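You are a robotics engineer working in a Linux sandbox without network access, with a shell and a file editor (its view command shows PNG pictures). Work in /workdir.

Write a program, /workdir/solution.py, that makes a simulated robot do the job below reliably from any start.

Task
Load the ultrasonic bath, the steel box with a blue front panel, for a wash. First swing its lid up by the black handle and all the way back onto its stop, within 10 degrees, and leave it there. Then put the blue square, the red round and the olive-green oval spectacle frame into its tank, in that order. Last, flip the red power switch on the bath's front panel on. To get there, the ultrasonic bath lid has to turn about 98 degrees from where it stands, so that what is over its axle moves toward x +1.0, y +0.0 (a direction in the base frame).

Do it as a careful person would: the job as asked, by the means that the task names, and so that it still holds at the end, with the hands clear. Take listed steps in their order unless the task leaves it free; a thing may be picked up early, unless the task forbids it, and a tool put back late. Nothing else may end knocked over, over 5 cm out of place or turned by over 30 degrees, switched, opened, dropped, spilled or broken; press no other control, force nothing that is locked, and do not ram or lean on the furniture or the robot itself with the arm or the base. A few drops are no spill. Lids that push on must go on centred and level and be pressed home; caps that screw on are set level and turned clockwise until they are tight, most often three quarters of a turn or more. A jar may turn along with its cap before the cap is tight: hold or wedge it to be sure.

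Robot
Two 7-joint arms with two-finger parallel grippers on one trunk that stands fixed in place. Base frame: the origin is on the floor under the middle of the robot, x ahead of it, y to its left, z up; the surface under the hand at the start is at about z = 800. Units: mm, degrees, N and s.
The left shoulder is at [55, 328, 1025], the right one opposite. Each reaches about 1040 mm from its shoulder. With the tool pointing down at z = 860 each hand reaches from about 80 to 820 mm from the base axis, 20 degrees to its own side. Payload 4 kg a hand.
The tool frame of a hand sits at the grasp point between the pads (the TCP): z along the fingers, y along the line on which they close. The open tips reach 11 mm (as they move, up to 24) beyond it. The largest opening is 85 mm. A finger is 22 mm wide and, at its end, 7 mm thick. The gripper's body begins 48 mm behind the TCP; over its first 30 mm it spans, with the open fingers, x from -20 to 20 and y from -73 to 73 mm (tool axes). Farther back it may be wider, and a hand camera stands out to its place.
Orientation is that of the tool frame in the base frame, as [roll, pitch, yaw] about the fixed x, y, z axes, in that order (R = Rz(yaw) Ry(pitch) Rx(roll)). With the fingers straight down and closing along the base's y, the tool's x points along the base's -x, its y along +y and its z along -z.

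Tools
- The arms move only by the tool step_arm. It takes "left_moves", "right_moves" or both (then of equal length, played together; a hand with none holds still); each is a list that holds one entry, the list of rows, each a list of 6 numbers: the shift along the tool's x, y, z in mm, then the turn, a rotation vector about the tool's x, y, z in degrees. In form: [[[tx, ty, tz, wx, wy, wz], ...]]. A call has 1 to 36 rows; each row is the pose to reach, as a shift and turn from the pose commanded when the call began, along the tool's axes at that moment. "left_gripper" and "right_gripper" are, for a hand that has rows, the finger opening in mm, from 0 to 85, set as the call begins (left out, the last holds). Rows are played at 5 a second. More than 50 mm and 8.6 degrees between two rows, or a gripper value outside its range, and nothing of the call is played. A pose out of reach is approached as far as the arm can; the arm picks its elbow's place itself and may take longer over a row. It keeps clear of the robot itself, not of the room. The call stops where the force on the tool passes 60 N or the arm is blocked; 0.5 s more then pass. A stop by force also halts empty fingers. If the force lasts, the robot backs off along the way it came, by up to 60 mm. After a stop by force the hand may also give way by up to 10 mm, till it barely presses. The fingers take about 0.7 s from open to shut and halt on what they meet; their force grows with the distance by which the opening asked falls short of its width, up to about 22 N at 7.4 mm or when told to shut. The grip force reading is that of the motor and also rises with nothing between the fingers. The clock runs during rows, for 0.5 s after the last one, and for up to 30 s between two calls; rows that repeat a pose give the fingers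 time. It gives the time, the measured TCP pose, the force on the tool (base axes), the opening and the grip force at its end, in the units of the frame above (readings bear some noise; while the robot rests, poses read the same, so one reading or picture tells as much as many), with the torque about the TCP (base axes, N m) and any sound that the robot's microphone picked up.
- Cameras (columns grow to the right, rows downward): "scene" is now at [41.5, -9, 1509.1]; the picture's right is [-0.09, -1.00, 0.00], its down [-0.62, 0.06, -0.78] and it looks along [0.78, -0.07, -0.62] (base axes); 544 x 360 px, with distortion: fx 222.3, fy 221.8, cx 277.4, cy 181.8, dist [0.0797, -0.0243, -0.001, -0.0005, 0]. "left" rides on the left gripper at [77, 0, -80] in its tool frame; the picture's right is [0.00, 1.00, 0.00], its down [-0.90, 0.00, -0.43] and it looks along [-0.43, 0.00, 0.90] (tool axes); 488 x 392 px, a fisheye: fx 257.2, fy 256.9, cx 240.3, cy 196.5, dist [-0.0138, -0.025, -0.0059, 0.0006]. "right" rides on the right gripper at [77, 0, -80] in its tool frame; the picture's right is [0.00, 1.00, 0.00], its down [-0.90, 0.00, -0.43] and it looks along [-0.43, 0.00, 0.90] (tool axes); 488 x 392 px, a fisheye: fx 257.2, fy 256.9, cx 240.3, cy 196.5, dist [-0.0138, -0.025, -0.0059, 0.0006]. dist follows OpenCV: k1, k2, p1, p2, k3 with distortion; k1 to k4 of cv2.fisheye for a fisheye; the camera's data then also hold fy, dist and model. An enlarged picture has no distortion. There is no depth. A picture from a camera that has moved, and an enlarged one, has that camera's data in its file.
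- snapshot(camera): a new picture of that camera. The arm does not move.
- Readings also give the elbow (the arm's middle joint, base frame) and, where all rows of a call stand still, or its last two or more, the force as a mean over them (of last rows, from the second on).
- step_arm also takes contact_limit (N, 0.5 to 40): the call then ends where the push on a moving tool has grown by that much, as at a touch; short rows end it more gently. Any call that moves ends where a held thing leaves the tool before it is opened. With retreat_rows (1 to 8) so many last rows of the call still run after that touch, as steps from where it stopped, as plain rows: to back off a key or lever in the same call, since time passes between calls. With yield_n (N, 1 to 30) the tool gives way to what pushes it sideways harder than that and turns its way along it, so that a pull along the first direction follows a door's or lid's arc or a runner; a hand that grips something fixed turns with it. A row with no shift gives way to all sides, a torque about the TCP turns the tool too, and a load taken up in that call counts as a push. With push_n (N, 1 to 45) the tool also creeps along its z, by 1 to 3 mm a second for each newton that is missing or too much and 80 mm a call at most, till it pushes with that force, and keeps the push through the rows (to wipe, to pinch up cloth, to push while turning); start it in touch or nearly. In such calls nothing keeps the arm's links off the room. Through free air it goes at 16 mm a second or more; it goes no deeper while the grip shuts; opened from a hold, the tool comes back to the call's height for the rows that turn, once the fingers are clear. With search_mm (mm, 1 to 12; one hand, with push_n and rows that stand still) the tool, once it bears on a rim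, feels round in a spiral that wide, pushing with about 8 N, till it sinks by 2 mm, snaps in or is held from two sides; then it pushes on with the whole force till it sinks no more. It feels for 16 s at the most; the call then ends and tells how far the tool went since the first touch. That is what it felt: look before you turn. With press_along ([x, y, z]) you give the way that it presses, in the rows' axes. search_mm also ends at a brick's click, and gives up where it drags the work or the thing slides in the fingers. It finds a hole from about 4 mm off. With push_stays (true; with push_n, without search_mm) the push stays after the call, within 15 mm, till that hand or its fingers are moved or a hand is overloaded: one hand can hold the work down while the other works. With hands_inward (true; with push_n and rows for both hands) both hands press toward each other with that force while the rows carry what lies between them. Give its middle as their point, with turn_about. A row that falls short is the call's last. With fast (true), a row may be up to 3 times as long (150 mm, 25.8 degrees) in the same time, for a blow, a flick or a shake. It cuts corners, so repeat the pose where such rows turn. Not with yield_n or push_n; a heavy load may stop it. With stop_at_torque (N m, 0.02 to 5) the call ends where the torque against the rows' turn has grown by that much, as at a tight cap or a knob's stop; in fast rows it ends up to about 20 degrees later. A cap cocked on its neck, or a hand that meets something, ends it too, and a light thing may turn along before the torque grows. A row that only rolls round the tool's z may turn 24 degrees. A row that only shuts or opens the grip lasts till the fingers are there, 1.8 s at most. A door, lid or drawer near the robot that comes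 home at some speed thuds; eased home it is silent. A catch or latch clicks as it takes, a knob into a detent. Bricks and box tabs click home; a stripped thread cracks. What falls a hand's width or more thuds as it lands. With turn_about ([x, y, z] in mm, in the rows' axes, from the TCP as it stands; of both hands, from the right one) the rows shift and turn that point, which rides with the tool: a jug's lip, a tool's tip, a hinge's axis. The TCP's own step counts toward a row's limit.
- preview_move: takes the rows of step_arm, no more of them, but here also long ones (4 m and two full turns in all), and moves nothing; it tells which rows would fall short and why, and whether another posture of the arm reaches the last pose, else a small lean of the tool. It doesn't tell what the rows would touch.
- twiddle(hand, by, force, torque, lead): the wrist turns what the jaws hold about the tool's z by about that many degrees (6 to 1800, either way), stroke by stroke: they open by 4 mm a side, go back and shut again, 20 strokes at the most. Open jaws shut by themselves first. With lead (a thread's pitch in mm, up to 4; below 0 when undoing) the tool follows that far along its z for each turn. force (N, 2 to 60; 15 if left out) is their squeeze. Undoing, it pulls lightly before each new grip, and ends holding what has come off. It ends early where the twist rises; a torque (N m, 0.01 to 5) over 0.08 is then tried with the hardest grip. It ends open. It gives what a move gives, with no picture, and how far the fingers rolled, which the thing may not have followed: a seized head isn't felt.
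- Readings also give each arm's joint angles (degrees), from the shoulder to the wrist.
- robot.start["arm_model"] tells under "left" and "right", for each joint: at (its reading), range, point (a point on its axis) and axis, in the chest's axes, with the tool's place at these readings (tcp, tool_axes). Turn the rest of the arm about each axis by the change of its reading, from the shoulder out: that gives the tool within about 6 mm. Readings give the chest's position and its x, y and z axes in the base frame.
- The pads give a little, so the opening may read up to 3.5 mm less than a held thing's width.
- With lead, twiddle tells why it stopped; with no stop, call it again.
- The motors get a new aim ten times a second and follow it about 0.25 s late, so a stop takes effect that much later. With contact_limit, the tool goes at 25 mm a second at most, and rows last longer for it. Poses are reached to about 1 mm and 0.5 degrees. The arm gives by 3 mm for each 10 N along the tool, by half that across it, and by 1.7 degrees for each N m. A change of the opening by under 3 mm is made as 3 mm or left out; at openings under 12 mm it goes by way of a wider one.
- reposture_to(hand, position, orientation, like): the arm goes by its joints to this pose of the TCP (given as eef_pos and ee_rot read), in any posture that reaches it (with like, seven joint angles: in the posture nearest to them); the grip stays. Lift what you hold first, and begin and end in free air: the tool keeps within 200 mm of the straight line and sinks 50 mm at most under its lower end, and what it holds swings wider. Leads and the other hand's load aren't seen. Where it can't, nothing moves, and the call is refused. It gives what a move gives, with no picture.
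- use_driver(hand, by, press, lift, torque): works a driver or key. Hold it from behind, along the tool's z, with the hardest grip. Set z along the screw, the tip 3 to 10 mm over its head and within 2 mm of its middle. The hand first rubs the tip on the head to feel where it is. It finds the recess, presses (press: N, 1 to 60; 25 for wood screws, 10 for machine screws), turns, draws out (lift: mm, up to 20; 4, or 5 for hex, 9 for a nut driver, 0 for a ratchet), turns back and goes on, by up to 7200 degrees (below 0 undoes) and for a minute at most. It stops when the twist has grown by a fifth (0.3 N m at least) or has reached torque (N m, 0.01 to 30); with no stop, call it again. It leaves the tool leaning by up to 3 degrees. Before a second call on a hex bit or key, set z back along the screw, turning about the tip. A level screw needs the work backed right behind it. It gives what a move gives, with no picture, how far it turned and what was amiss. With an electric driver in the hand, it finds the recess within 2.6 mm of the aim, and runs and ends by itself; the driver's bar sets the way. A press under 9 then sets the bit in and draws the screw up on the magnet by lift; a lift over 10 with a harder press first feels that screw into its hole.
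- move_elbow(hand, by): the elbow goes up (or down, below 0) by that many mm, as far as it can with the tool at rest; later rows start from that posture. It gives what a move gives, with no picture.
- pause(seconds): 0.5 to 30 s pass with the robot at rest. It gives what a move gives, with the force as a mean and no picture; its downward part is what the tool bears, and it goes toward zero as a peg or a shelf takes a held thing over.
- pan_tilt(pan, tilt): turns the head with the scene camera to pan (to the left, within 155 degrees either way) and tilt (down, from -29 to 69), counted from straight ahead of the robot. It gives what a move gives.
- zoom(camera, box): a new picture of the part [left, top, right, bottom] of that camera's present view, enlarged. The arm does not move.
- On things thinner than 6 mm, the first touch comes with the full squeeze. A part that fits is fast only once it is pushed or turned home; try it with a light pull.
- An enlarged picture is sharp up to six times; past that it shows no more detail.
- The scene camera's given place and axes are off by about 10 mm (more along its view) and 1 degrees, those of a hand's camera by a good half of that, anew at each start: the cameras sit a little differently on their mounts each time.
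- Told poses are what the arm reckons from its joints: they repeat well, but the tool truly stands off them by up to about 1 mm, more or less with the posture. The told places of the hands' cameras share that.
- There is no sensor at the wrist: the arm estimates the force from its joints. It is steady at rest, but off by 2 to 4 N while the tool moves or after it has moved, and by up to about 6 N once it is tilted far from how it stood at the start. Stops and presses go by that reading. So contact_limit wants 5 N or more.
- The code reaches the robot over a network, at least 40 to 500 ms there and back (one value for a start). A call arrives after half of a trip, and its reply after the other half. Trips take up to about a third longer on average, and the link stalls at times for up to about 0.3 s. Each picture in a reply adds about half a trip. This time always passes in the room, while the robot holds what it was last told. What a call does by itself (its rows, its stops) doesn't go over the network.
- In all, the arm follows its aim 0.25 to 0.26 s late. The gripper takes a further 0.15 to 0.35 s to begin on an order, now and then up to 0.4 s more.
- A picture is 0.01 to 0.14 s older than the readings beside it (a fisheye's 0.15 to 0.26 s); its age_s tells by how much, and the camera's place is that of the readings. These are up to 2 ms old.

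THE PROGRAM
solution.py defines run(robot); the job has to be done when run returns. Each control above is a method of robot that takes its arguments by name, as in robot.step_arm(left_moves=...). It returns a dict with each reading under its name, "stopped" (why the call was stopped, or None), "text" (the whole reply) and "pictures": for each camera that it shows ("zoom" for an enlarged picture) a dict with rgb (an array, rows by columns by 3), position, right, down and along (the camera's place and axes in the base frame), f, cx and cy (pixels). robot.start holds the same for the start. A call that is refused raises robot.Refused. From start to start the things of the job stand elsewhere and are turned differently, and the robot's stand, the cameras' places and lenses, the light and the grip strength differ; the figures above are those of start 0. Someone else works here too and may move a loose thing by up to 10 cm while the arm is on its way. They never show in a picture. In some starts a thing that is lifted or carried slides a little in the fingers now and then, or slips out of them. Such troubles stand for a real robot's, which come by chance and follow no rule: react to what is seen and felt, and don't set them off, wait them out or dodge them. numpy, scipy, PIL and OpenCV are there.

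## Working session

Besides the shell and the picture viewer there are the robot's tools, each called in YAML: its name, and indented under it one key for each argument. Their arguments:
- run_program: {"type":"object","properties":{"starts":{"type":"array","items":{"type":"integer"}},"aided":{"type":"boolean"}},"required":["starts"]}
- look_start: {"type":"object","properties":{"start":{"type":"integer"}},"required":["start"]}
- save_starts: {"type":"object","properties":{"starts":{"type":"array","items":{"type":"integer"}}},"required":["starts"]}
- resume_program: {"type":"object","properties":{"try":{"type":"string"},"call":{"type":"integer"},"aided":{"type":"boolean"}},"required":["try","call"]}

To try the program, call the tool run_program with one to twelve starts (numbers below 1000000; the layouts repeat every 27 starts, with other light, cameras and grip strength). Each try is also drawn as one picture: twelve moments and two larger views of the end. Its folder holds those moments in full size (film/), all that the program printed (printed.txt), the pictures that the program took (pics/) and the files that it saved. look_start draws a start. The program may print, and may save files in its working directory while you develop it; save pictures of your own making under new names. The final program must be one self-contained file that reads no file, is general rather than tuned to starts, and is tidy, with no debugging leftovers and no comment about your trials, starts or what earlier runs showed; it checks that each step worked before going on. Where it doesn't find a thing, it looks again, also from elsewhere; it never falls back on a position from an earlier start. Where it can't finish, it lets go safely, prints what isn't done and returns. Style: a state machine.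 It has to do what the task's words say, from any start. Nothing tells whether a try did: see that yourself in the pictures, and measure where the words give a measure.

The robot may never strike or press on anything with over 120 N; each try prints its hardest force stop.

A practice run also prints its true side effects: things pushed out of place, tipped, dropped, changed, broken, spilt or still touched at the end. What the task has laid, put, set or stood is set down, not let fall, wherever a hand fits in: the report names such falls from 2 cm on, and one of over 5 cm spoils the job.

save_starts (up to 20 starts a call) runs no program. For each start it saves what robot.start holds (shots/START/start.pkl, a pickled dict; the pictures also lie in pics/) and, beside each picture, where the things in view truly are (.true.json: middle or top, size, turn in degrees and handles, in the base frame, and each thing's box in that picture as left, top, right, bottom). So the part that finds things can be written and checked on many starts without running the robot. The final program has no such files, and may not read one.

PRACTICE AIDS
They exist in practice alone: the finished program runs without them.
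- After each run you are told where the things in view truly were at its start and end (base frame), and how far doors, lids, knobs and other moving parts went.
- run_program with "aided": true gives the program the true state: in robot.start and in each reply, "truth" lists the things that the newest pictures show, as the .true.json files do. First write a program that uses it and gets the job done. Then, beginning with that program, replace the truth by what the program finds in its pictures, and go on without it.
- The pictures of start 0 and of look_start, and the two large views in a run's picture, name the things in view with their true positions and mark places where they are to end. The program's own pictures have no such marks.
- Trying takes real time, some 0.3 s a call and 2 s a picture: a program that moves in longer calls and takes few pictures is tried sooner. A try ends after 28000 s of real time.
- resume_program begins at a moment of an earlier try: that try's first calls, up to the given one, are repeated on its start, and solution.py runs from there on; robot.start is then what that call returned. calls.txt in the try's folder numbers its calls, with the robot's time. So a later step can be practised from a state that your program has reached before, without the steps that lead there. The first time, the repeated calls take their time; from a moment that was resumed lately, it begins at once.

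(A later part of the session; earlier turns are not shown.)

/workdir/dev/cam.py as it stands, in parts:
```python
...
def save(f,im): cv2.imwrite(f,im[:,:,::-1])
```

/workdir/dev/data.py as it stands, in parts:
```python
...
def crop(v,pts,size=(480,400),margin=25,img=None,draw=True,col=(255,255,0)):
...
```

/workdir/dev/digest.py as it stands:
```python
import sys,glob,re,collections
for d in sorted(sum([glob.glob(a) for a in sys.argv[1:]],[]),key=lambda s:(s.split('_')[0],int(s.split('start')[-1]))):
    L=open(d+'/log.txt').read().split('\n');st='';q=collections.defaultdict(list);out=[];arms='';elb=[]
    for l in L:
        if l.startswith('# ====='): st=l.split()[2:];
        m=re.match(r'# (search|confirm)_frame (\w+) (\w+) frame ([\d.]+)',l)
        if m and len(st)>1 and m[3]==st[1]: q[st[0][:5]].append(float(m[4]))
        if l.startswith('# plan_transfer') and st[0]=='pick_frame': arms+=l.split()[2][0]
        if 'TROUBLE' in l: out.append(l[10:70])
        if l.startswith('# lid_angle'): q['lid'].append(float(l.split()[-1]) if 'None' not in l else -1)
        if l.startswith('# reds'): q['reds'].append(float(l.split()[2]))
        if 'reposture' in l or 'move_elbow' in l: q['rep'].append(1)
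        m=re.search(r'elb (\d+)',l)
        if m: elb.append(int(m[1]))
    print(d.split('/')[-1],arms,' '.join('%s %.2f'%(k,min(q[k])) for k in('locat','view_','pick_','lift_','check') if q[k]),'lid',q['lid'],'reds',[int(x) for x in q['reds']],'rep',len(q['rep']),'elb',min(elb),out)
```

run_program:
  starts: [77,54,1028,2029,3031,4033,5035,6036,7037,8040,9041,10042]

```text
start 77: the program ran to its end; ended at 257 s after 122 calls; force stops 0; side effects: none; picture: runs/016_start77/film.png
truly, at the start (base frame, mm): ultrasonic bath lid middle [663.0, -250.0, 985.0], turned to -0.0 degrees (shut 0.0, open 98.0); square spectacle frame middle [431.0, 135.0, 825.0], turned -90.0 degrees; round spectacle frame middle [491.0, 135.0, 827.0], turned -90.0 degrees; oval spectacle frame middle [552.0, 135.0, 824.0], turned -90.0 degrees; ultrasonic bath power switch middle [526.0, -115.0, 845.0], turned to -0.0 degrees (shut 0.0, open 20.0); ultrasonic bath start button middle [528.0, -370.0, 856.0], slid to -0.0 (shut 0.0, open 4.0); measuring jug middle [485.0, -516.0, 872.0], turned -90.0 degrees; ultrasonic bath timer middle [523.0, -188.0, 847.0], turned to 0.0 degrees (shut 0.0, open 90.0); left temple middle [446.0, 138.0, 830.0], turned to 8.0 degrees (shut 8.0, open 90.0); right temple middle [437.0, 131.0, 830.0], turned to 0.0 degrees (shut 0.0, open 90.0); left temple middle [506.0, 138.0, 830.0], turned to 8.0 degrees (shut 8.0, open 90.0); right temple middle [497.0, 131.0, 830.0], turned to 0.0 degrees (shut 0.0, open 90.0); unwashed dish middle [465.0, 135.0, 811.0], turned -90.0 degrees; blow-off stand air button middle [635.0, 250.0, 846.0], slid to -0.0 (shut 0.0, open 4.0); right temple middle [557.0, 131.0, 829.0], turned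 to -0.0 degrees (shut 0.0, open 90.0); left temple middle [567.0, 138.0, 829.0], turned to 8.0 degrees (shut 8.0, open 90.0)
truly, at the end (base frame, mm): ultrasonic bath lid middle [813.0, -250.0, 1121.0], turned to 98.0 degrees (shut 0.0, open 98.0); square spectacle frame middle [653.0, -314.0, 915.0], turned -176.0 degrees; ultrasonic tank middle [665.0, -250.0, 934.0], turned -90.0 degrees; round spectacle frame middle [652.0, -240.0, 917.0], turned -177.0 degrees; oval spectacle frame middle [655.0, -169.0, 914.0], turned -176.0 degrees; ultrasonic bath power switch middle [526.0, -115.0, 847.0], turned to 20.0 degrees (shut 0.0, open 20.0); measuring jug middle [485.0, -516.0, 872.0], turned -90.0 degrees; ultrasonic bath start button middle [528.0, -370.0, 856.0], slid to -0.0 (shut 0.0, open 4.0); plano lens blank middle [375.0, 670.0, 804.0], turned 90.0 degrees; left temple middle [657.0, -328.0, 920.0], turned to 8.0 degrees (shut 8.0, open 90.0); right temple middle [650.0, -319.0, 920.0], turned to 0.0 degrees (shut 0.0, open 90.0); left temple middle [656.0, -255.0, 920.0], turned to 8.0 degrees (shut 8.0, open 90.0); right temple middle [648.0, -246.0, 920.0], turned to 0.1 degrees (shut 0.0, open 90.0)
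truly, parts that move: ultrasonic bath lid turns from 0 (shut) to 98 (open) degrees: -0 at the start, -0 to 98 on the way, 98 at the end; ultrasonic bath power switch turns from 0 (shut) to 20 (open) degrees: -0 at the start, -0 to 20 on the way, 20 at the end; ultrasonic bath start button slides from 0 (shut) to 4 (open) mm: -0 at the start, -0 to -0 on the way, -0 at the end; ultrasonic bath timer turns from 0 (shut) to 90 (open) degrees: 0 at the start, 0 to 0 on the way, 0 at the end; left temple turns from 8 (shut) to 90 (open) degrees: 8 at the start, 8 to 8 on the way, 8 at the end; right temple turns from 0 (shut) to 90 (open) degrees: 0 at the start, 0 to 0 on the way, 0 at the end; left temple turns from 8 (shut) to 90 (open) degrees: 8 at the start, 8 to 8 on the way, 8 at the end; right temple turns from 0 (shut) to 90 (open) degrees: 0 at the start, 0 to 0 on the way, 0 at the end
Done.

start 54: the program ran to its end; ended at 255 s after 125 calls; force stops 0; side effects: none; picture: runs/016_start54/film.png
truly, at the start (base frame, mm): ultrasonic bath lid middle [663.0, -100.0, 985.0], turned to -0.0 degrees (shut 0.0, open 98.0); square spectacle frame middle [585.0, 230.0, 825.0], turned -90.0 degrees; round spectacle frame middle [645.0, 230.0, 827.0], turned -90.0 degrees; oval spectacle frame middle [706.0, 230.0, 824.0], turned -90.0 degrees; ultrasonic bath power switch middle [526.0, 35.0, 845.0], turned to -0.0 degrees (shut 0.0, open 20.0); ultrasonic bath start button middle [528.0, -220.0, 856.0], slid to -0.0 (shut 0.0, open 4.0); measuring jug middle [639.0, -420.0, 872.0], turned -90.0 degrees; right temple middle [591.0, 226.0, 830.0], turned to 0.0 degrees (shut 0.0, open 90.0); left temple middle [600.0, 233.0, 830.0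], turned to 8.0 degrees (shut 8.0, open 90.0); blow-off stand air button middle [635.0, 400.0, 846.0], slid to -0.0 (shut 0.0, open 4.0); unwashed dish middle [619.0, 230.0, 811.0], turned -90.0 degrees; right temple middle [651.0, 226.0, 830.0], turned to 0.0 degrees (shut 0.0, open 90.0); left temple middle [660.0, 233.0, 830.0], turned to 8.0 degrees (shut 8.0, open 90.0); ultrasonic bath timer middle [523.0, -38.0, 847.0], turned to 0.0 degrees (shut 0.0, open 90.0)
truly, at the end (base frame, mm): ultrasonic bath lid middle [813.0, -100.0, 1121.0], turned to 98.0 degrees (shut 0.0, open 98.0); ultrasonic tank middle [665.0, -100.0, 934.0], turned -90.0 degrees; ultrasonic bath power switch middle [526.0, 35.0, 847.0], turned to 20.0 degrees (shut 0.0, open 20.0); measuring jug middle [639.0, -420.0, 872.0], turned -90.0 degrees; blow-off stand air button middle [635.0, 400.0, 846.0], slid to -0.0 (shut 0.0, open 4.0); ultrasonic bath start button middle [528.0, -220.0, 856.0], slid to -0.0 (shut 0.0, open 4.0); plano lens blank middle [375.0, 820.0, 804.0], turned 90.0 degrees
truly, parts that move: ultrasonic bath lid turns from 0 (shut) to 98 (open) degrees: -0 at the start, -0 to 98 on the way, 98 at the end; ultrasonic bath power switch turns from 0 (shut) to 20 (open) degrees: -0 at the start, -0 to 20 on the way, 20 at the end; ultrasonic bath start button slides from 0 (shut) to 4 (open) mm: -0 at the start, -0 to -0 on the way, -0 at the end; right temple turns from 0 (shut) to 90 (open) degrees: 0 at the start, 0 to 0 on the way, 0 at the end; left temple turns from 8 (shut) to 90 (open) degrees: 8 at the start, 8 to 8 on the way, 8 at the end; blow-off stand air button slides from 0 (shut) to 4 (open) mm: -0 at the start, -0 to -0 on the way, -0 at the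 end; right temple turns from 0 (shut) to 90 (open) degrees: 0 at the start, 0 to 0 on the way, 0 at the end; left temple turns from 8 (shut) to 90 (open) degrees: 8 at the start, 8 to 8 on the way, 8 at the end
Done.

start 1028: the program ran to its end; ended at 233 s after 122 calls; force stops 0; side effects: none; picture: runs/016_start1028/film.png
truly, at the start (base frame, mm): ultrasonic bath lid middle [663.0, -200.0, 985.0], turned to -0.0 degrees (shut 0.0, open 98.0); square spectacle frame middle [431.0, 209.0, 825.0], turned -90.0 degrees; round spectacle frame middle [491.0, 209.0, 827.0], turned -90.0 degrees; oval spectacle frame middle [551.0, 209.0, 824.0], turned -90.0 degrees; ultrasonic bath power switch middle [526.0, -65.0, 845.0], turned to -0.0 degrees (shut 0.0, open 20.0); measuring jug middle [485.0, -441.0, 872.0], turned -90.0 degrees; ultrasonic bath start button middle [528.0, -320.0, 856.0], slid to -0.0 (shut 0.0, open 4.0); left temple middle [446.0, 212.0, 830.0], turned to 8.0 degrees (shut 8.0, open 90.0); right temple middle [437.0, 205.0, 830.0], turned to 0.0 degrees (shut 0.0, open 90.0); right temple middle [497.0, 205.0, 830.0], turned to 0.0 degrees (shut 0.0, open 90.0); left temple middle [506.0, 212.0, 830.0], turned to 8.0 degrees (shut 8.0, open 90.0); unwashed dish middle [465.0, 209.0, 811.0], turned -90.0 degrees; right temple middle [556.0, 205.0, 829.0], turned to 0.0 degrees (shut 0.0, open 90.0); ultrasonic bath timer middle [523.0, -138.0, 847.0], turned to 0.0 degrees (shut 0.0, open 90.0); left temple middle [566.0, 212.0, 829.0], turned to 8.0 degrees (shut 8.0, open 90.0); blow-off stand air button middle [635.0, 300.0, 846.0], slid to -0.0 (shut 0.0, open 4.0)
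truly, at the end (base frame, mm): ultrasonic bath lid middle [813.0, -200.0, 1121.0], turned to 98.0 degrees (shut 0.0, open 98.0); square spectacle frame middle [670.0, -265.0, 915.0], turned -173.0 degrees; ultrasonic tank middle [665.0, -200.0, 934.0], turned -90.0 degrees; round spectacle frame middle [654.0, -192.0, 917.0], turned -177.0 degrees; oval spectacle frame middle [656.0, -122.0, 914.0], turned -177.0 degrees; ultrasonic bath power switch middle [526.0, -65.0, 847.0], turned to 20.0 degrees (shut 0.0, open 20.0); measuring jug middle [485.0, -441.0, 872.0], turned -90.0 degrees; ultrasonic bath start button middle [528.0, -320.0, 856.0], slid to -0.0 (shut 0.0, open 4.0); plano lens blank middle [375.0, 720.0, 804.0], turned 90.0 degrees; left temple middle [675.0, -279.0, 920.0], turned to 8.0 degrees (shut 8.0, open 90.0); right temple middle [667.0, -270.0, 920.0], turned to 0.0 degrees (shut 0.0, open 90.0); blow-off stand air button middle [635.0, 300.0, 846.0], slid to -0.0 (shut 0.0, open 4.0)
truly, parts that move: ultrasonic bath lid turns from 0 (shut) to 98 (open) degrees: -0 at the start, -0 to 98 on the way, 98 at the end; ultrasonic bath power switch turns from 0 (shut) to 20 (open) degrees: -0 at the start, -0 to 20 on the way, 20 at the end; ultrasonic bath start button slides from 0 (shut) to 4 (open) mm: -0 at the start, -0 to -0 on the way, -0 at the end; left temple turns from 8 (shut) to 90 (open) degrees: 8 at the start, 8 to 8 on the way, 8 at the end; right temple turns from 0 (shut) to 90 (open) degrees: 0 at the start, 0 to 0 on the way, 0 at the end; right temple turns from 0 (shut) to 90 (open) degrees: 0 at the start, 0 to 0 on the way, 0 at the end; left temple turns from 8 (shut) to 90 (open) degrees: 8 at the start, 8 to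 8 on the way, 8 at the end; right temple turns from 0 (shut) to 90 (open) degrees: 0 at the start, 0 to 0 on the way, -0 at the end
Done.

start 2029: the program ran to its end; ended at 244 s after 127 calls; force stops 0; side effects: none; picture: runs/016_start2029/film.png
truly, at the start (base frame, mm): ultrasonic bath lid middle [663.0, -250.0, 985.0], turned to -0.0 degrees (shut 0.0, open 98.0); square spectacle frame middle [476.0, 80.0, 825.0], turned -90.0 degrees; round spectacle frame middle [536.0, 80.0, 827.0], turned -90.0 degrees; oval spectacle frame middle [597.0, 80.0, 824.0], turned -90.0 degrees; ultrasonic bath power switch middle [526.0, -115.0, 845.0], turned to -0.0 degrees (shut 0.0, open 20.0); ultrasonic bath start button middle [528.0, -370.0, 856.0], slid to -0.0 (shut 0.0, open 4.0); ultrasonic bath timer middle [523.0, -188.0, 847.0], turned to 0.0 degrees (shut 0.0, open 90.0); measuring jug middle [530.0, -570.0, 872.0], turned -90.0 degrees; blow-off stand air button middle [635.0, 250.0, 846.0], slid to -0.0 (shut 0.0, open 4.0); left temple middle [491.0, 83.0, 830.0], turned to 8.0 degrees (shut 8.0, open 90.0); right temple middle [482.0, 76.0, 830.0], turned to 0.0 degrees (shut 0.0, open 90.0); left temple middle [551.0, 83.0, 830.0], turned to 8.0 degrees (shut 8.0, open 90.0); right temple middle [542.0, 76.0, 830.0], turned to 0.0 degrees (shut 0.0, open 90.0); unwashed dish middle [510.0, 80.0, 811.0], turned -90.0 degrees
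truly, at the end (base frame, mm): ultrasonic bath lid middle [813.0, -250.0, 1121.0], turned to 98.0 degrees (shut 0.0, open 98.0); square spectacle frame middle [655.0, -311.0, 915.0], turned -176.0 degrees; ultrasonic tank middle [665.0, -250.0, 934.0], turned -90.0 degrees; round spectacle frame middle [659.0, -239.0, 917.0], turned -174.0 degrees; oval spectacle frame middle [656.0, -168.0, 914.0], turned -174.0 degrees; ultrasonic bath power switch middle [526.0, -115.0, 847.0], turned to 20.0 degrees (shut 0.0, open 20.0); measuring jug middle [530.0, -570.0, 872.0], turned -90.0 degrees; ultrasonic bath start button middle [528.0, -370.0, 856.0], slid to -0.0 (shut 0.0, open 4.0); plano lens blank middle [375.0, 670.0, 804.0], turned 90.0 degrees; left temple middle [659.0, -326.0, 920.0], turned to 8.0 degrees (shut 8.0, open 90.0); right temple middle [651.0, -317.0, 920.0], turned to 0.3 degrees (shut 0.0, open 90.0); left temple middle [663.0, -254.0, 920.0], turned to 8.0 degrees (shut 8.0, open 90.0); right temple middle [656.0, -245.0, 920.0], turned to 0.2 degrees (shut 0.0, open 90.0)
truly, parts that move: ultrasonic bath lid turns from 0 (shut) to 98 (open) degrees: -0 at the start, -0 to 98 on the way, 98 at the end; ultrasonic bath power switch turns from 0 (shut) to 20 (open) degrees: -0 at the start, -0 to 20 on the way, 20 at the end; ultrasonic bath start button slides from 0 (shut) to 4 (open) mm: -0 at the start, -0 to -0 on the way, -0 at the end; ultrasonic bath timer turns from 0 (shut) to 90 (open) degrees: 0 at the start, 0 to 0 on the way, 0 at the end; blow-off stand air button slides from 0 (shut) to 4 (open) mm: -0 at the start, -0 to -0 on the way, -0 at the end; left temple turns from 8 (shut) to 90 (open) degrees: 8 at the start,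 8 to 8 on the way, 8 at the end; right temple turns from 0 (shut) to 90 (open) degrees: 0 at the start, 0 to 0 on the way, 0 at the end; left temple turns from 8 (shut) to 90 (open) degrees: 8 at the start, 8 to 8 on the way, 8 at the end
seat_lid: the right hand did not arrive: out of reach
Done.

start 3031: the program ran to its end; ended at 272 s after 124 calls; force stops 0; side effects: none; picture: runs/016_start3031/film.png
truly, at the start (base frame, mm): ultrasonic bath lid middle [663.0, -100.0, 985.0], turned to -0.0 degrees (shut 0.0, open 98.0); square spectacle frame middle [431.0, 336.0, 825.0], turned -90.0 degrees; round spectacle frame middle [491.0, 336.0, 827.0], turned -90.0 degrees; oval spectacle frame middle [551.0, 336.0, 824.0], turned -90.0 degrees; ultrasonic bath power switch middle [526.0, 35.0, 845.0], turned to -0.0 degrees (shut 0.0, open 20.0); measuring jug middle [485.0, -314.0, 873.0], turned -90.0 degrees; right temple middle [437.0, 332.0, 830.0], turned to 0.0 degrees (shut 0.0, open 90.0); left temple middle [446.0, 339.0, 830.0], turned to 8.0 degrees (shut 8.0, open 90.0); right temple middle [497.0, 332.0, 830.0], turned to 0.0 degrees (shut 0.0, open 90.0); left temple middle [506.0, 339.0, 830.0], turned to 8.0 degrees (shut 8.0, open 90.0); ultrasonic bath start button middle [528.0, -220.0, 856.0], slid to -0.0 (shut 0.0, open 4.0); unwashed dish middle [465.0, 336.0, 811.0], turned -90.0 degrees; right temple middle [556.0, 332.0, 829.0], turned to 0.0 degrees (shut 0.0, open 90.0); left temple middle [566.0, 339.0, 829.0], turned to 8.0 degrees (shut 8.0, open 90.0); blow-off stand air button middle [635.0, 400.0, 846.0], slid to -0.0 (shut 0.0, open 4.0); ultrasonic bath timer middle [523.0, -38.0, 847.0],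 turned to 0.0 degrees (shut 0.0, open 90.0)
truly, at the end (base frame, mm): ultrasonic bath lid middle [813.0, -100.0, 1121.0], turned to 98.0 degrees (shut 0.0, open 98.0); ultrasonic tank middle [665.0, -100.0, 934.0], turned -90.0 degrees; ultrasonic bath power switch middle [526.0, 35.0, 847.0], turned to 20.0 degrees (shut 0.0, open 20.0); measuring jug middle [485.0, -314.0, 873.0], turned -90.0 degrees; blow-off stand air button middle [635.0, 400.0, 846.0], slid to -0.0 (shut 0.0, open 4.0); unwashed dish middle [465.0, 336.0, 811.0], turned -90.0 degrees; ultrasonic bath start button middle [528.0, -220.0, 856.0], slid to -0.0 (shut 0.0, open 4.0); plano lens blank middle [375.0, 820.0, 804.0], turned 90.0 degrees
truly, parts that move: ultrasonic bath lid turns from 0 (shut) to 98 (open) degrees: -0 at the start, -0 to 98 on the way, 98 at the end; ultrasonic bath power switch turns from 0 (shut) to 20 (open) degrees: -0 at the start, -0 to 20 on the way, 20 at the end; right temple turns from 0 (shut) to 90 (open) degrees: 0 at the start, 0 to 0 on the way, 0 at the end; left temple turns from 8 (shut) to 90 (open) degrees: 8 at the start, 8 to 8 on the way, 8 at the end; right temple turns from 0 (shut) to 90 (open) degrees: 0 at the start, 0 to 0 on the way, 0 at the end; left temple turns from 8 (shut) to 90 (open) degrees: 8 at the start, 8 to 8 on the way, 8 at the end; ultrasonic bath start button slides from 0 (shut) to 4 (open) mm: -0 at the start, -0 to -0 on the way, -0 at the end; right temple turns from 0 (shut) to 90 (open) degrees: 0 at the start, 0 to 0 on the way, -0 at the end
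Done.

start 4033: the program ran to its end; ended at 253 s after 123 calls; force stops 0; side effects: none; picture: runs/016_start4033/film.png
truly, at the start (base frame, mm): ultrasonic bath lid middle [613.0, -50.0, 985.0], turned to -0.0 degrees (shut 0.0, open 98.0); square spectacle frame middle [545.0, 280.0, 825.0], turned -90.0 degrees; round spectacle frame middle [605.0, 280.0, 827.0], turned -90.0 degrees; oval spectacle frame middle [666.0, 280.0, 824.0], turned -90.0 degrees; ultrasonic bath power switch middle [476.0, 85.0, 845.0], turned to -0.0 degrees (shut 0.0, open 20.0); ultrasonic bath start button middle [478.0, -170.0, 856.0], slid to -0.0 (shut 0.0, open 4.0); measuring jug middle [599.0, -370.0, 872.0], turned -90.0 degrees; right temple middle [551.0, 276.0, 830.0], turned to 0.0 degrees (shut 0.0, open 90.0); left temple middle [560.0, 283.0, 830.0], turned to 8.0 degrees (shut 8.0, open 90.0); blow-off stand air button middle [585.0, 450.0, 846.0], slid to -0.0 (shut 0.0, open 4.0); right temple middle [611.0, 276.0, 830.0], turned to 0.0 degrees (shut 0.0, open 90.0); unwashed dish middle [579.0, 280.0, 811.0], turned -90.0 degrees; left temple middle [620.0, 283.0, 830.0], turned to 8.0 degrees (shut 8.0, open 90.0); right temple middle [671.0, 276.0, 829.0], turned to -0.0 degrees (shut 0.0, open 90.0); left temple middle [681.0, 283.0, 829.0], turned to 8.0 degrees (shut 8.0, open 90.0); ultrasonic bath timer middle [473.0, 12.0, 847.0], turned to 0.0 degrees (shut 0.0, open 90.0)
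truly, at the end (base frame, mm): ultrasonic bath lid middle [763.0, -50.0, 1121.0], turned to 98.0 degrees (shut 0.0, open 98.0); ultrasonic tank middle [615.0, -50.0, 934.0], turned -90.0 degrees; ultrasonic bath power switch middle [476.0, 85.0, 847.0], turned to 20.0 degrees (shut 0.0, open 20.0); blow-off stand air button middle [585.0, 450.0, 846.0], slid to -0.0 (shut 0.0, open 4.0); measuring jug middle [599.0, -370.0, 872.0], turned -90.0 degrees; unwashed dish middle [579.0, 280.0, 811.0], turned -90.0 degrees
truly, parts that move: ultrasonic bath lid turns from 0 (shut) to 98 (open) degrees: -0 at the start, -0 to 98 on the way, 98 at the end; ultrasonic bath power switch turns from 0 (shut) to 20 (open) degrees: -0 at the start, -0 to 20 on the way, 20 at the end; ultrasonic bath start button slides from 0 (shut) to 4 (open) mm: -0 at the start, -0 to -0 on the way, -0 at the end; right temple turns from 0 (shut) to 90 (open) degrees: 0 at the start, 0 to 0 on the way, 0 at the end; left temple turns from 8 (shut) to 90 (open) degrees: 8 at the start, 8 to 8 on the way, 8 at the end; blow-off stand air button slides from 0 (shut) to 4 (open) mm: -0 at the start, -0 to -0 on the way, -0 at the end; right temple turns from 0 (shut) to 90 (open) degrees: 0 at the start, 0 to 0 on the way, 0 at the end; left temple turns from 8 (shut) to 90 (open) degrees: 8 at the start, 8 to 8 on the way, 8 at the end
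Done.

start 5035: the program ran to its end; ended at 235 s after 122 calls; force stops 0; side effects: none; picture: runs/016_start5035/film.png
truly, at the start (base frame, mm): ultrasonic bath lid middle [613.0, -100.0, 985.0], turned to -0.0 degrees (shut 0.0, open 98.0); square spectacle frame middle [337.0, 230.0, 825.0], turned -90.0 degrees; round spectacle frame middle [397.0, 230.0, 827.0], turned -90.0 degrees; oval spectacle frame middle [458.0, 230.0, 824.0], turned -90.0 degrees; ultrasonic bath power switch middle [476.0, 35.0, 845.0], turned to -0.0 degrees (shut 0.0, open 20.0); measuring jug middle [391.0, -420.0, 872.0], turned -90.0 degrees; ultrasonic bath start button middle [478.0, -220.0, 856.0], slid to -0.0 (shut 0.0, open 4.0); left temple middle [352.0, 233.0, 830.0], turned to 8.0 degrees (shut 8.0, open 90.0); left temple middle [412.0, 233.0, 830.0], turned to 8.0 degrees (shut 8.0, open 90.0); right temple middle [403.0, 226.0, 830.0], turned to 0.0 degrees (shut 0.0, open 90.0); right temple middle [343.0, 226.0, 830.0], turned to 0.0 degrees (shut 0.0, open 90.0); right temple middle [463.0, 226.0, 829.0], turned to -0.0 degrees (shut 0.0, open 90.0); left temple middle [473.0, 233.0, 829.0], turned to 8.0 degrees (shut 8.0, open 90.0); unwashed dish middle [371.0, 230.0, 811.0], turned -90.0 degrees; blow-off stand air button middle [585.0, 400.0, 846.0], slid to -0.0 (shut 0.0, open 4.0); ultrasonic bath timer middle [473.0, -38.0, 847.0], turned to 0.0 degrees (shut 0.0, open 90.0)
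truly, at the end (base frame, mm): ultrasonic bath lid middle [763.0, -100.0, 1121.0], turned to 98.0 degrees (shut 0.0, open 98.0); square spectacle frame middle [610.0, -164.0, 915.0], turned -174.0 degrees; ultrasonic tank middle [615.0, -100.0, 934.0], turned -90.0 degrees; round spectacle frame middle [607.0, -93.0, 917.0], turned -178.0 degrees; oval spectacle frame middle [615.0, -22.0, 914.0], turned -174.0 degrees; ultrasonic bath power switch middle [476.0, 35.0, 847.0], turned to 20.0 degrees (shut 0.0, open 20.0); measuring jug middle [391.0, -420.0, 872.0], turned -90.0 degrees; blow-off stand air button middle [585.0, 400.0, 846.0], slid to -0.0 (shut 0.0, open 4.0); ultrasonic bath start button middle [478.0, -220.0, 856.0], slid to -0.0 (shut 0.0, open 4.0)
truly, parts that move: ultrasonic bath lid turns from 0 (shut) to 98 (open) degrees: -0 at the start, -0 to 98 on the way, 98 at the end; ultrasonic bath power switch turns from 0 (shut) to 20 (open) degrees: -0 at the start, -0 to 20 on the way, 20 at the end; ultrasonic bath start button slides from 0 (shut) to 4 (open) mm: -0 at the start, -0 to -0 on the way, -0 at the end; left temple turns from 8 (shut) to 90 (open) degrees: 8 at the start, 8 to 8 on the way, 8 at the end; left temple turns from 8 (shut) to 90 (open) degrees: 8 at the start, 8 to 8 on the way, 8 at the end; right temple turns from 0 (shut) to 90 (open) degrees: 0 at the start, 0 to 0 on the way, 0 at the end; right temple turns from 0 (shut) to 90 (open) degrees: 0 at the start, 0 to 0 on the way, 0 at the end; right temple turns from 0 (shut) to 90 (open) degrees: -0 at the start, -0 to -0 on the way, -0 at the end
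Done.

start 6036: the program ran to its end; ended at 250 s after 122 calls; force stops 0; side effects: none; picture: runs/016_start6036/film.png
truly, at the start (base frame, mm): ultrasonic bath lid middle [663.0, -200.0, 985.0], turned to -0.0 degrees (shut 0.0, open 98.0); square spectacle frame middle [506.0, 130.0, 825.0], turned -90.0 degrees; round spectacle frame middle [566.0, 130.0, 827.0], turned -90.0 degrees; oval spectacle frame middle [627.0, 130.0, 824.0], turned -90.0 degrees; ultrasonic bath power switch middle [526.0, -65.0, 845.0], turned to -0.0 degrees (shut 0.0, open 20.0); ultrasonic bath start button middle [528.0, -320.0, 856.0], slid to -0.0 (shut 0.0, open 4.0); measuring jug middle [560.0, -520.0, 872.0], turned -90.0 degrees; ultrasonic bath timer middle [523.0, -138.0, 847.0], turned to 0.0 degrees (shut 0.0, open 90.0); blow-off stand air button middle [635.0, 300.0, 846.0], slid to -0.0 (shut 0.0, open 4.0); left temple middle [521.0, 133.0, 830.0], turned to 8.0 degrees (shut 8.0, open 90.0); right temple middle [512.0, 126.0, 830.0], turned to 0.0 degrees (shut 0.0, open 90.0); right temple middle [572.0, 126.0, 830.0], turned to 0.0 degrees (shut 0.0, open 90.0); left temple middle [581.0, 133.0, 830.0], turned to 8.0 degrees (shut 8.0, open 90.0); unwashed dish middle [540.0, 130.0, 811.0], turned -90.0 degrees; right temple middle [632.0, 126.0, 829.0], turned to -0.0 degrees (shut 0.0, open 90.0)
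truly, at the end (base frame, mm): ultrasonic bath lid middle [813.0, -200.0, 1121.0], turned to 98.0 degrees (shut 0.0, open 98.0); square spectacle frame middle [657.0, -265.0, 915.0], turned -177.0 degrees; ultrasonic tank middle [665.0, -200.0, 934.0], turned -90.0 degrees; round spectacle frame middle [656.0, -194.0, 917.0], turned -178.0 degrees; oval spectacle frame middle [657.0, -124.0, 914.0], turned -177.0 degrees; ultrasonic bath power switch middle [526.0, -65.0, 847.0], turned to 20.0 degrees (shut 0.0, open 20.0); measuring jug middle [560.0, -520.0, 872.0], turned -90.0 degrees; ultrasonic bath start button middle [528.0, -320.0, 856.0], slid to -0.0 (shut 0.0, open 4.0); plano lens blank middle [375.0, 720.0, 804.0], turned 90.0 degrees; left temple middle [660.0, -279.0, 920.0], turned to 8.0 degrees (shut 8.0, open 90.0); right temple middle [653.0, -270.0, 920.0], turned to 0.0 degrees (shut 0.0, open 90.0); blow-off stand air button middle [635.0, 300.0, 846.0], slid to -0.0 (shut 0.0, open 4.0)
truly, parts that move: ultrasonic bath lid turns from 0 (shut) to 98 (open) degrees: -0 at the start, -0 to 98 on the way, 98 at the end; ultrasonic bath power switch turns from 0 (shut) to 20 (open) degrees: -0 at the start, -0 to 20 on the way, 20 at the end; ultrasonic bath start button slides from 0 (shut) to 4 (open) mm: -0 at the start, -0 to -0 on the way, -0 at the end; ultrasonic bath timer turns from 0 (shut) to 90 (open) degrees: 0 at the start, 0 to 0 on the way, 0 at the end; blow-off stand air button slides from 0 (shut) to 4 (open) mm: -0 at the start, -0 to -0 on the way, -0 at the end; left temple turns from 8 (shut) to 90 (open) degrees: 8 at the start, 8 to 8 on the way, 8 at the end; right temple turns from 0 (shut) to 90 (open) degrees: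 0 at the start, 0 to 0 on the way, 0 at the end; right temple turns from 0 (shut) to 90 (open) degrees: 0 at the start, 0 to 0 on the way, 0 at the end
Done.

start 7037: the program ran to its end; ended at 240 s after 122 calls; force stops 0; side effects: none; picture: runs/016_start7037/film.png
truly, at the start (base frame, mm): ultrasonic bath lid middle [613.0, -100.0, 985.0], turned to -0.0 degrees (shut 0.0, open 98.0); square spectacle frame middle [381.0, 188.0, 825.0], turned -90.0 degrees; round spectacle frame middle [441.0, 188.0, 827.0], turned -90.0 degrees; oval spectacle frame middle [502.0, 188.0, 824.0], turned -90.0 degrees; ultrasonic bath power switch middle [476.0, 35.0, 845.0], turned to -0.0 degrees (shut 0.0, open 20.0); measuring jug middle [435.0, -463.0, 872.0], turned -90.0 degrees; ultrasonic bath start button middle [478.0, -220.0, 856.0], slid to -0.0 (shut 0.0, open 4.0); left temple middle [396.0, 191.0, 830.0], turned to 8.0 degrees (shut 8.0, open 90.0); right temple middle [387.0, 184.0, 830.0], turned to 0.0 degrees (shut 0.0, open 90.0); left temple middle [456.0, 191.0, 830.0], turned to 8.0 degrees (shut 8.0, open 90.0); right temple middle [447.0, 184.0, 830.0], turned to 0.0 degrees (shut 0.0, open 90.0); unwashed dish middle [415.0, 188.0, 811.0], turned -90.0 degrees; blow-off stand air button middle [585.0, 400.0, 846.0], slid to -0.0 (shut 0.0, open 4.0); right temple middle [507.0, 184.0, 829.0], turned to -0.0 degrees (shut 0.0, open 90.0); left temple middle [517.0, 191.0, 829.0], turned to 8.0 degrees (shut 8.0, open 90.0); ultrasonic bath timer middle [473.0, -38.0, 847.0], turned to 0.0 degrees (shut 0.0, open 90.0)
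truly, at the end (base frame, mm): ultrasonic bath lid middle [763.0, -100.0, 1121.0], turned to 98.0 degrees (shut 0.0, open 98.0); square spectacle frame middle [605.0, -163.0, 915.0], turned -175.0 degrees; ultrasonic tank middle [615.0, -100.0, 934.0], turned -90.0 degrees; round spectacle frame middle [605.0, -92.0, 917.0], turned -178.0 degrees; oval spectacle frame middle [605.0, -20.0, 914.0], turned -178.0 degrees; ultrasonic bath power switch middle [476.0, 35.0, 847.0], turned to 20.0 degrees (shut 0.0, open 20.0); measuring jug middle [435.0, -463.0, 872.0], turned -90.0 degrees; blow-off stand air button middle [585.0, 400.0, 846.0], slid to -0.0 (shut 0.0, open 4.0); ultrasonic bath start button middle [478.0, -220.0, 856.0], slid to -0.0 (shut 0.0, open 4.0)
truly, parts that move: ultrasonic bath lid turns from 0 (shut) to 98 (open) degrees: -0 at the start, -0 to 98 on the way, 98 at the end; ultrasonic bath power switch turns from 0 (shut) to 20 (open) degrees: -0 at the start, -0 to 20 on the way, 20 at the end; ultrasonic bath start button slides from 0 (shut) to 4 (open) mm: -0 at the start, -0 to -0 on the way, -0 at the end; left temple turns from 8 (shut) to 90 (open) degrees: 8 at the start, 8 to 8 on the way, 8 at the end; right temple turns from 0 (shut) to 90 (open) degrees: 0 at the start, 0 to 0 on the way, 0 at the end; left temple turns from 8 (shut) to 90 (open) degrees: 8 at the start, 8 to 8 on the way, 8 at the end; right temple turns from 0 (shut) to 90 (open) degrees: 0 at the start, 0 to 0 on the way, 0 at the end; blow-off stand air button slides from 0 (shut) to 4 (open) mm: -0 at the start, -0 to -0 on the way, -0 at the end
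Done.

start 8040: the program ran to its end; ended at 236 s after 122 calls; force stops 0; side effects: none; picture: runs/016_start8040/film.png
truly, at the start (base frame, mm): ultrasonic bath lid middle [663.0, -200.0, 985.0], turned to -0.0 degrees (shut 0.0, open 98.0); square spectacle frame middle [507.0, 130.0, 825.0], turned -90.0 degrees; round spectacle frame middle [567.0, 130.0, 827.0], turned -90.0 degrees; oval spectacle frame middle [628.0, 130.0, 824.0], turned -90.0 degrees; ultrasonic bath power switch middle [526.0, -65.0, 845.0], turned to -0.0 degrees (shut 0.0, open 20.0); ultrasonic bath start button middle [528.0, -320.0, 856.0], slid to -0.0 (shut 0.0, open 4.0); measuring jug middle [561.0, -520.0, 872.0], turned -90.0 degrees; ultrasonic bath timer middle [523.0, -138.0, 847.0], turned to 0.0 degrees (shut 0.0, open 90.0); blow-off stand air button middle [635.0, 300.0, 846.0], slid to -0.0 (shut 0.0, open 4.0); left temple middle [522.0, 133.0, 830.0], turned to 8.0 degrees (shut 8.0, open 90.0); right temple middle [513.0, 126.0, 830.0], turned to 0.0 degrees (shut 0.0, open 90.0); right temple middle [573.0, 126.0, 830.0], turned to 0.0 degrees (shut 0.0, open 90.0); left temple middle [582.0, 133.0, 830.0], turned to 8.0 degrees (shut 8.0, open 90.0); unwashed dish middle [541.0, 130.0, 811.0], turned -90.0 degrees; right temple middle [633.0, 126.0, 829.0], turned to -0.0 degrees (shut 0.0, open 90.0)
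truly, at the end (base frame, mm): ultrasonic bath lid middle [813.0, -200.0, 1121.0], turned to 98.0 degrees (shut 0.0, open 98.0); square spectacle frame middle [654.0, -264.0, 915.0], turned -174.0 degrees; ultrasonic tank middle [665.0, -200.0, 934.0], turned -90.0 degrees; round spectacle frame middle [654.0, -191.0, 917.0], turned -177.0 degrees; oval spectacle frame middle [655.0, -121.0, 914.0], turned -178.0 degrees; ultrasonic bath power switch middle [526.0, -65.0, 847.0], turned to 20.0 degrees (shut 0.0, open 20.0); measuring jug middle [561.0, -520.0, 872.0], turned -90.0 degrees; ultrasonic bath start button middle [528.0, -320.0, 856.0], slid to -0.0 (shut 0.0, open 4.0); plano lens blank middle [375.0, 720.0, 804.0], turned 90.0 degrees; left temple middle [658.0, -279.0, 920.0], turned to 8.0 degrees (shut 8.0, open 90.0); right temple middle [651.0, -270.0, 920.0], turned to 0.0 degrees (shut 0.0, open 90.0); blow-off stand air button middle [635.0, 300.0, 846.0], slid to -0.0 (shut 0.0, open 4.0)
truly, parts that move: ultrasonic bath lid turns from 0 (shut) to 98 (open) degrees: -0 at the start, -0 to 98 on the way, 98 at the end; ultrasonic bath power switch turns from 0 (shut) to 20 (open) degrees: -0 at the start, -0 to 20 on the way, 20 at the end; ultrasonic bath start button slides from 0 (shut) to 4 (open) mm: -0 at the start, -0 to -0 on the way, -0 at the end; ultrasonic bath timer turns from 0 (shut) to 90 (open) degrees: 0 at the start, 0 to 0 on the way, 0 at the end; blow-off stand air button slides from 0 (shut) to 4 (open) mm: -0 at the start, -0 to -0 on the way, -0 at the end; left temple turns from 8 (shut) to 90 (open) degrees: 8 at the start, 8 to 8 on the way, 8 at the end; right temple turns from 0 (shut) to 90 (open) degrees: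 0 at the start, 0 to 0 on the way, 0 at the end; right temple turns from 0 (shut) to 90 (open) degrees: 0 at the start, 0 to 0 on the way, 0 at the end
Done.

start 9041: the program ran to its end; ended at 244 s after 122 calls; force stops 0; side effects: none; picture: runs/016_start9041/film.png
truly, at the start (base frame, mm): ultrasonic bath lid middle [663.0, -250.0, 985.0], turned to -0.0 degrees (shut 0.0, open 98.0); square spectacle frame middle [431.0, 135.0, 825.0], turned -90.0 degrees; round spectacle frame middle [491.0, 135.0, 827.0], turned -90.0 degrees; oval spectacle frame middle [552.0, 135.0, 824.0], turned -90.0 degrees; ultrasonic bath power switch middle [526.0, -115.0, 845.0], turned to -0.0 degrees (shut 0.0, open 20.0); ultrasonic bath start button middle [528.0, -370.0, 856.0], slid to -0.0 (shut 0.0, open 4.0); measuring jug middle [485.0, -516.0, 872.0], turned -90.0 degrees; ultrasonic bath timer middle [523.0, -188.0, 847.0], turned to 0.0 degrees (shut 0.0, open 90.0); left temple middle [446.0, 138.0, 830.0], turned to 8.0 degrees (shut 8.0, open 90.0); right temple middle [437.0, 131.0, 830.0], turned to 0.0 degrees (shut 0.0, open 90.0); left temple middle [506.0, 138.0, 830.0], turned to 8.0 degrees (shut 8.0, open 90.0); right temple middle [497.0, 131.0, 830.0], turned to 0.0 degrees (shut 0.0, open 90.0); unwashed dish middle [465.0, 135.0, 811.0], turned -90.0 degrees; blow-off stand air button middle [635.0, 250.0, 846.0], slid to -0.0 (shut 0.0, open 4.0); right temple middle [557.0, 131.0, 829.0], turned to -0.0 degrees (shut 0.0, open 90.0); left temple middle [567.0, 138.0, 829.0], turned to 8.0 degrees (shut 8.0, open 90.0)
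truly, at the end (base frame, mm): ultrasonic bath lid middle [813.0, -250.0, 1121.0], turned to 98.0 degrees (shut 0.0, open 98.0); square spectacle frame middle [664.0, -316.0, 915.0], turned -174.0 degrees; ultrasonic tank middle [665.0, -250.0, 934.0], turned -90.0 degrees; round spectacle frame middle [656.0, -244.0, 917.0], turned -178.0 degrees; oval spectacle frame middle [658.0, -173.0, 914.0], turned -178.0 degrees; ultrasonic bath power switch middle [526.0, -115.0, 847.0], turned to 20.0 degrees (shut 0.0, open 20.0); measuring jug middle [485.0, -516.0, 872.0], turned -90.0 degrees; ultrasonic bath start button middle [528.0, -370.0, 856.0], slid to -0.0 (shut 0.0, open 4.0); plano lens blank middle [375.0, 670.0, 804.0], turned 90.0 degrees; right temple middle [661.0, -322.0, 920.0], turned to 0.0 degrees (shut 0.0, open 90.0); left temple middle [669.0, -331.0, 920.0], turned to 8.0 degrees (shut 8.0, open 90.0); left temple middle [660.0, -259.0, 919.0], turned to 8.0 degrees (shut 8.0, open 90.0); right temple middle [653.0, -249.0, 920.0], turned to 0.0 degrees (shut 0.0, open 90.0)
truly, parts that move: ultrasonic bath lid turns from 0 (shut) to 98 (open) degrees: -0 at the start, -0 to 98 on the way, 98 at the end; ultrasonic bath power switch turns from 0 (shut) to 20 (open) degrees: -0 at the start, -0 to 20 on the way, 20 at the end; ultrasonic bath start button slides from 0 (shut) to 4 (open) mm: -0 at the start, -0 to -0 on the way, -0 at the end; ultrasonic bath timer turns from 0 (shut) to 90 (open) degrees: 0 at the start, 0 to 0 on the way, 0 at the end; left temple turns from 8 (shut) to 90 (open) degrees: 8 at the start, 8 to 8 on the way, 8 at the end; right temple turns from 0 (shut) to 90 (open) degrees: 0 at the start, 0 to 0 on the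 way, 0 at the end; left temple turns from 8 (shut) to 90 (open) degrees: 8 at the start, 8 to 8 on the way, 8 at the end; right temple turns from 0 (shut) to 90 (open) degrees: 0 at the start, 0 to 0 on the way, 0 at the end
Done.

start 10042: the program ran to its end; ended at 238 s after 124 calls; force stops 0; side effects: none; picture: runs/016_start10042/film.png
truly, at the start (base frame, mm): ultrasonic bath lid middle [613.0, -100.0, 985.0], turned to -0.0 degrees (shut 0.0, open 98.0); square spectacle frame middle [453.0, 230.0, 825.0], turned -90.0 degrees; round spectacle frame middle [513.0, 230.0, 827.0], turned -90.0 degrees; oval spectacle frame middle [574.0, 230.0, 824.0], turned -90.0 degrees; ultrasonic bath power switch middle [476.0, 35.0, 845.0], turned to -0.0 degrees (shut 0.0, open 20.0); measuring jug middle [507.0, -420.0, 872.0], turned -90.0 degrees; ultrasonic bath start button middle [478.0, -220.0, 856.0], slid to -0.0 (shut 0.0, open 4.0); right temple middle [459.0, 226.0, 830.0], turned to 0.0 degrees (shut 0.0, open 90.0); left temple middle [468.0, 233.0, 830.0], turned to 8.0 degrees (shut 8.0, open 90.0); right temple middle [519.0, 226.0, 830.0], turned to 0.0 degrees (shut 0.0, open 90.0); left temple middle [528.0, 233.0, 830.0], turned to 8.0 degrees (shut 8.0, open 90.0); blow-off stand air button middle [585.0, 400.0, 846.0], slid to -0.0 (shut 0.0, open 4.0); unwashed dish middle [487.0, 230.0, 811.0], turned -90.0 degrees; right temple middle [579.0, 226.0, 829.0], turned to -0.0 degrees (shut 0.0, open 90.0); left temple middle [589.0, 233.0, 829.0], turned to 8.0 degrees (shut 8.0, open 90.0); ultrasonic bath timer middle [473.0, -38.0, 847.0], turned to 0.0 degrees (shut 0.0, open 90.0)
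truly, at the end (base frame, mm): ultrasonic bath lid middle [763.0, -100.0, 1121.0], turned to 98.0 degrees (shut 0.0, open 98.0); ultrasonic tank middle [615.0, -100.0, 934.0], turned -90.0 degrees; ultrasonic bath power switch middle [476.0, 35.0, 847.0], turned to 20.0 degrees (shut 0.0, open 20.0); measuring jug middle [507.0, -420.0, 872.0], turned -90.0 degrees; blow-off stand air button middle [585.0, 400.0, 846.0], slid to -0.0 (shut 0.0, open 4.0); ultrasonic bath start button middle [478.0, -220.0, 856.0], slid to -0.0 (shut 0.0, open 4.0)
truly, parts that move: ultrasonic bath lid turns from 0 (shut) to 98 (open) degrees: -0 at the start, -0 to 98 on the way, 98 at the end; ultrasonic bath power switch turns from 0 (shut) to 20 (open) degrees: -0 at the start, -0 to 20 on the way, 20 at the end; ultrasonic bath start button slides from 0 (shut) to 4 (open) mm: -0 at the start, -0 to -0 on the way, -0 at the end; right temple turns from 0 (shut) to 90 (open) degrees: 0 at the start, 0 to 0 on the way, 0 at the end; left temple turns from 8 (shut) to 90 (open) degrees: 8 at the start, 8 to 8 on the way, 8 at the end; right temple turns from 0 (shut) to 90 (open) degrees: 0 at the start, 0 to 0 on the way, 0 at the end; left temple turns from 8 (shut) to 90 (open) degrees: 8 at the start, 8 to 8 on the way, 8 at the end; blow-off stand air button slides from 0 (shut) to 4 (open) mm: -0 at the start, -0 to -0 on the way, -0 at the end
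Done.
```

```bash
cd /workdir && python dev/digest.py 'runs/016*'; sed -n '/===== swing_lid/,/===== locate_frame/p' runs/016_start2029/log.txt | cut -c1-300; for s in 54 3031 4033 10042; do echo $s; awk '/===== check_tank oval/,/===== count_frame oval/' runs/016_start$s/log.txt | grep search_frame; done; python - <<'E'
from PIL import Image
import glob
W=Image.new('RGB',(4*400,400))
for i,s in enumerate((54,3031,4033,10042)):
    f=sorted(glob.glob(f'runs/016_start{s}/pics/*scene.png'))[-1]
    W.paste(Image.open(f).convert('RGB').crop((220,60,420,260)).resize((400,400),Image.LANCZOS),(i*400,0))
W.save('pics/end4.png')
E
```

```text
016_start54 rll locat 0.91 view_ 0.83 pick_ 0.83 lift_ 0.93 check 0.92 lid [74.2, 98.0] reds [727, 512] rep 2 elb 1157 []
016_start77 rrr locat 0.94 view_ 0.74 pick_ 0.74 lift_ 0.91 check 0.93 lid [77.33, 98.2] reds [808, 420] rep 2 elb 1193 []
016_start1028 rrr locat 0.93 view_ 0.75 pick_ 0.76 lift_ 0.90 check 0.94 lid [77.0, 98.0] reds [771, 443] rep 2 elb 1167 []
016_start2029 rrr locat 0.94 view_ 0.83 pick_ 0.83 lift_ 0.91 check 0.94 lid [77.6, 98.2] reds [800, 341] rep 2 elb 1190 ['the right hand did not arrive: out of reach']
016_start3031 rll locat 0.94 view_ 0.80 pick_ 0.82 lift_ 0.92 check 0.92 lid [74.2, 98.0] reds [783, 405] rep 2 elb 1146 []
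016_start4033 lll locat 0.91 view_ 0.79 pick_ 0.79 lift_ 0.90 check 0.92 lid [75.2, 97.8] reds [751, 567] rep 2 elb 1232 []
016_start5035 rrr locat 0.94 view_ 0.77 pick_ 0.76 lift_ 0.81 check 0.94 lid [78.0, 97.8] reds [826, 567] rep 2 elb 1172 []
016_start6036 rrr locat 0.93 view_ 0.84 pick_ 0.84 lift_ 0.95 check 0.84 lid [77.0, 98.0] reds [782, 478] rep 2 elb 1169 []
016_start7037 rrr locat 0.95 view_ 0.83 pick_ 0.84 lift_ 0.85 check 0.92 lid [77.2, 98.0] reds [783, 483] rep 2 elb 1176 []
016_start8040 rrr locat 0.93 view_ 0.77 pick_ 0.77 lift_ 0.94 check 0.95 lid [77.0, 98.27] reds [810, 412] rep 2 elb 1165 []
016_start9041 rrr locat 0.93 view_ 0.80 pick_ 0.80 lift_ 0.85 check 0.93 lid [77.2, 97.6] reds [823, 562] rep 2 elb 1196 []
016_start10042 rrl locat 0.93 view_ 0.85 pick_ 0.84 lift_ 0.91 check 0.93 lid [77.0, 98.0] reds [796, 557] rep 2 elb 1179 []
# ===== swing_lid square
13 step_arm right 37.0 [765.5, -248.1, 1247.7] F [-0.7, -2.1, -0.1] w 10.1 q [  3.  39. -24.  25.  25.  84.  77.] elb 1355 []
14 step_arm right 38.9 [766.0, -246.3, 1247.0] F [0.1, 1.2, 0.4] w 17.3 q [  3.  39. -24.  26.  25.  83.  78.] elb 1355 []
15 step_arm right 39.9 [747.5, -246.4, 1273.6] F [0.5, 0.7, 0.0] w 17.3 q [  4.  37. -24.  22.  25.  87.  78.] elb 1361 []
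# ===== check_lid square
16 step_arm right 42.9 [714.8, -253.0, 1316.5] F [1.2, 0.3, 0.2] w 0.0 q [ -0.  25. -16.  40.  11.  74.  -5.] elb 1408 []
18 snapshot ['taken']
# lid_angle  77.60
# ===== seat_lid square
19 step_arm right 45.0 [717.3, -251.9, 1316.5] F [0.9, -0.2, 0.0] w 0.0 q [  0.  25. -16.  39.  11.  75.  -5.] elb 1406 []
20 step_arm right 46.0 [751.1, -248.8, 1269.2] F [1.4, 1.6, 1.0] w 0.0 q [  0.  28. -15.  44.  11.  67.  -5.] elb 1398 []
21 step_arm right 50.9 [847.3, -246.7, 1255.1] F [-7.4, -0.3, 2.9] w 0.0 q [  4.  45. -13.  17.  12.  73.  -2.] elb 1323 []
22 step_arm right 52.1 [809.4, -250.7, 1301.8] F [2.6, 1.8, -0.8] w 0.0 q [  4.  40. -13.  17.  12.  78.  -2.] elb 1347 []
# TROUBLE the right hand did not arrive: out of reach
# ===== recover square
23 step_arm right 53.9 [809.2, -251.1, 1302.1] F [1.4, 0.4, 1.3] w 7.9 q [  4.  40. -13.  17.  12.  78.  -2.] elb 1347 []
24 step_arm right 54.9 [759.6, -256.6, 1350.7] F [1.1, 0.4, -0.3] w 7.9 q [  3.  35. -13.  18.  11.  83.  -2.] elb 1372 []
25 step_arm right 59.0 [419.3, -529.9, 1140.8] F [1.5, -0.4, 0.8] w 7.9 q [-30.  13.  -2.  74.   0.  93. -16.] elb 1434 []
# ===== check_lid square
26 preview_move ['every row is in reach']
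27 step_arm right 63.4 [578.7, -253.7, 1316.7] F [2.1, 2.1, -0.2] w 7.9 q [ -8.   4. -20.  68.   5.  67.  -6.] elb 1445 []
28 step_arm right 65.3 [803.7, -251.0, 1308.0] F [2.4, 1.6, -0.4] w 0.0 q [  4.  40. -16.  16.  14.  79.  -2.] elb 1347 []
30 snapshot ['taken']
# lid_angle  98.20
# ===== locate_frame square
54
# search_frame blue square frame 0.9105899 [ 656.8 -169.1  910.5] y[100  10   3] z[ -3   0 100]
# search_frame red round frame 0.8967988 [636.5 -92.  920.6] y[99  8 12] z[-12  -2  99]
# search_frame olive oval frame 0.9437787 [655.8 -20.3 912.6] y[100   5  -1] z[  0   3 100]
3031
# search_frame blue square frame 0.9096047 [ 658.4 -163.6  917.3] y[100   1  -9] z[  9   0 100]
# search_frame red round frame 0.9006532 [636.2 -90.5 922. ] y[100   6   8] z[ -8  -1 100]
# search_frame olive oval frame 0.9389757 [658.4 -20.9 913.7] y[100   4   0] z[ -1   7 100]
4033
# search_frame blue square frame 0.8783166 [ 583.6 -116.7  915.6] y[100   3  -5] z[  5   3 100]
# search_frame red round frame 0.8751328 [604.1 -42.5 918.3] y[100   4  -4] z[  4   0 100]
# search_frame olive oval frame 0.9303575 [604.5  28.  912.5] y[100   4   0] z[  0   3 100]
10042
# search_frame blue square frame 0.89934814 [ 603.3 -165.5  918.7] y[99 10  9] z[ -9  -1 100]
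# search_frame red round frame 0.90055275 [605.3 -97.7 913.5] y[100   5  -3] z[  3   0 100]
# search_frame olive oval frame 0.93060416 [606.2 -20.6 914.5] y[100   4   3] z[ -3   7 100]
```

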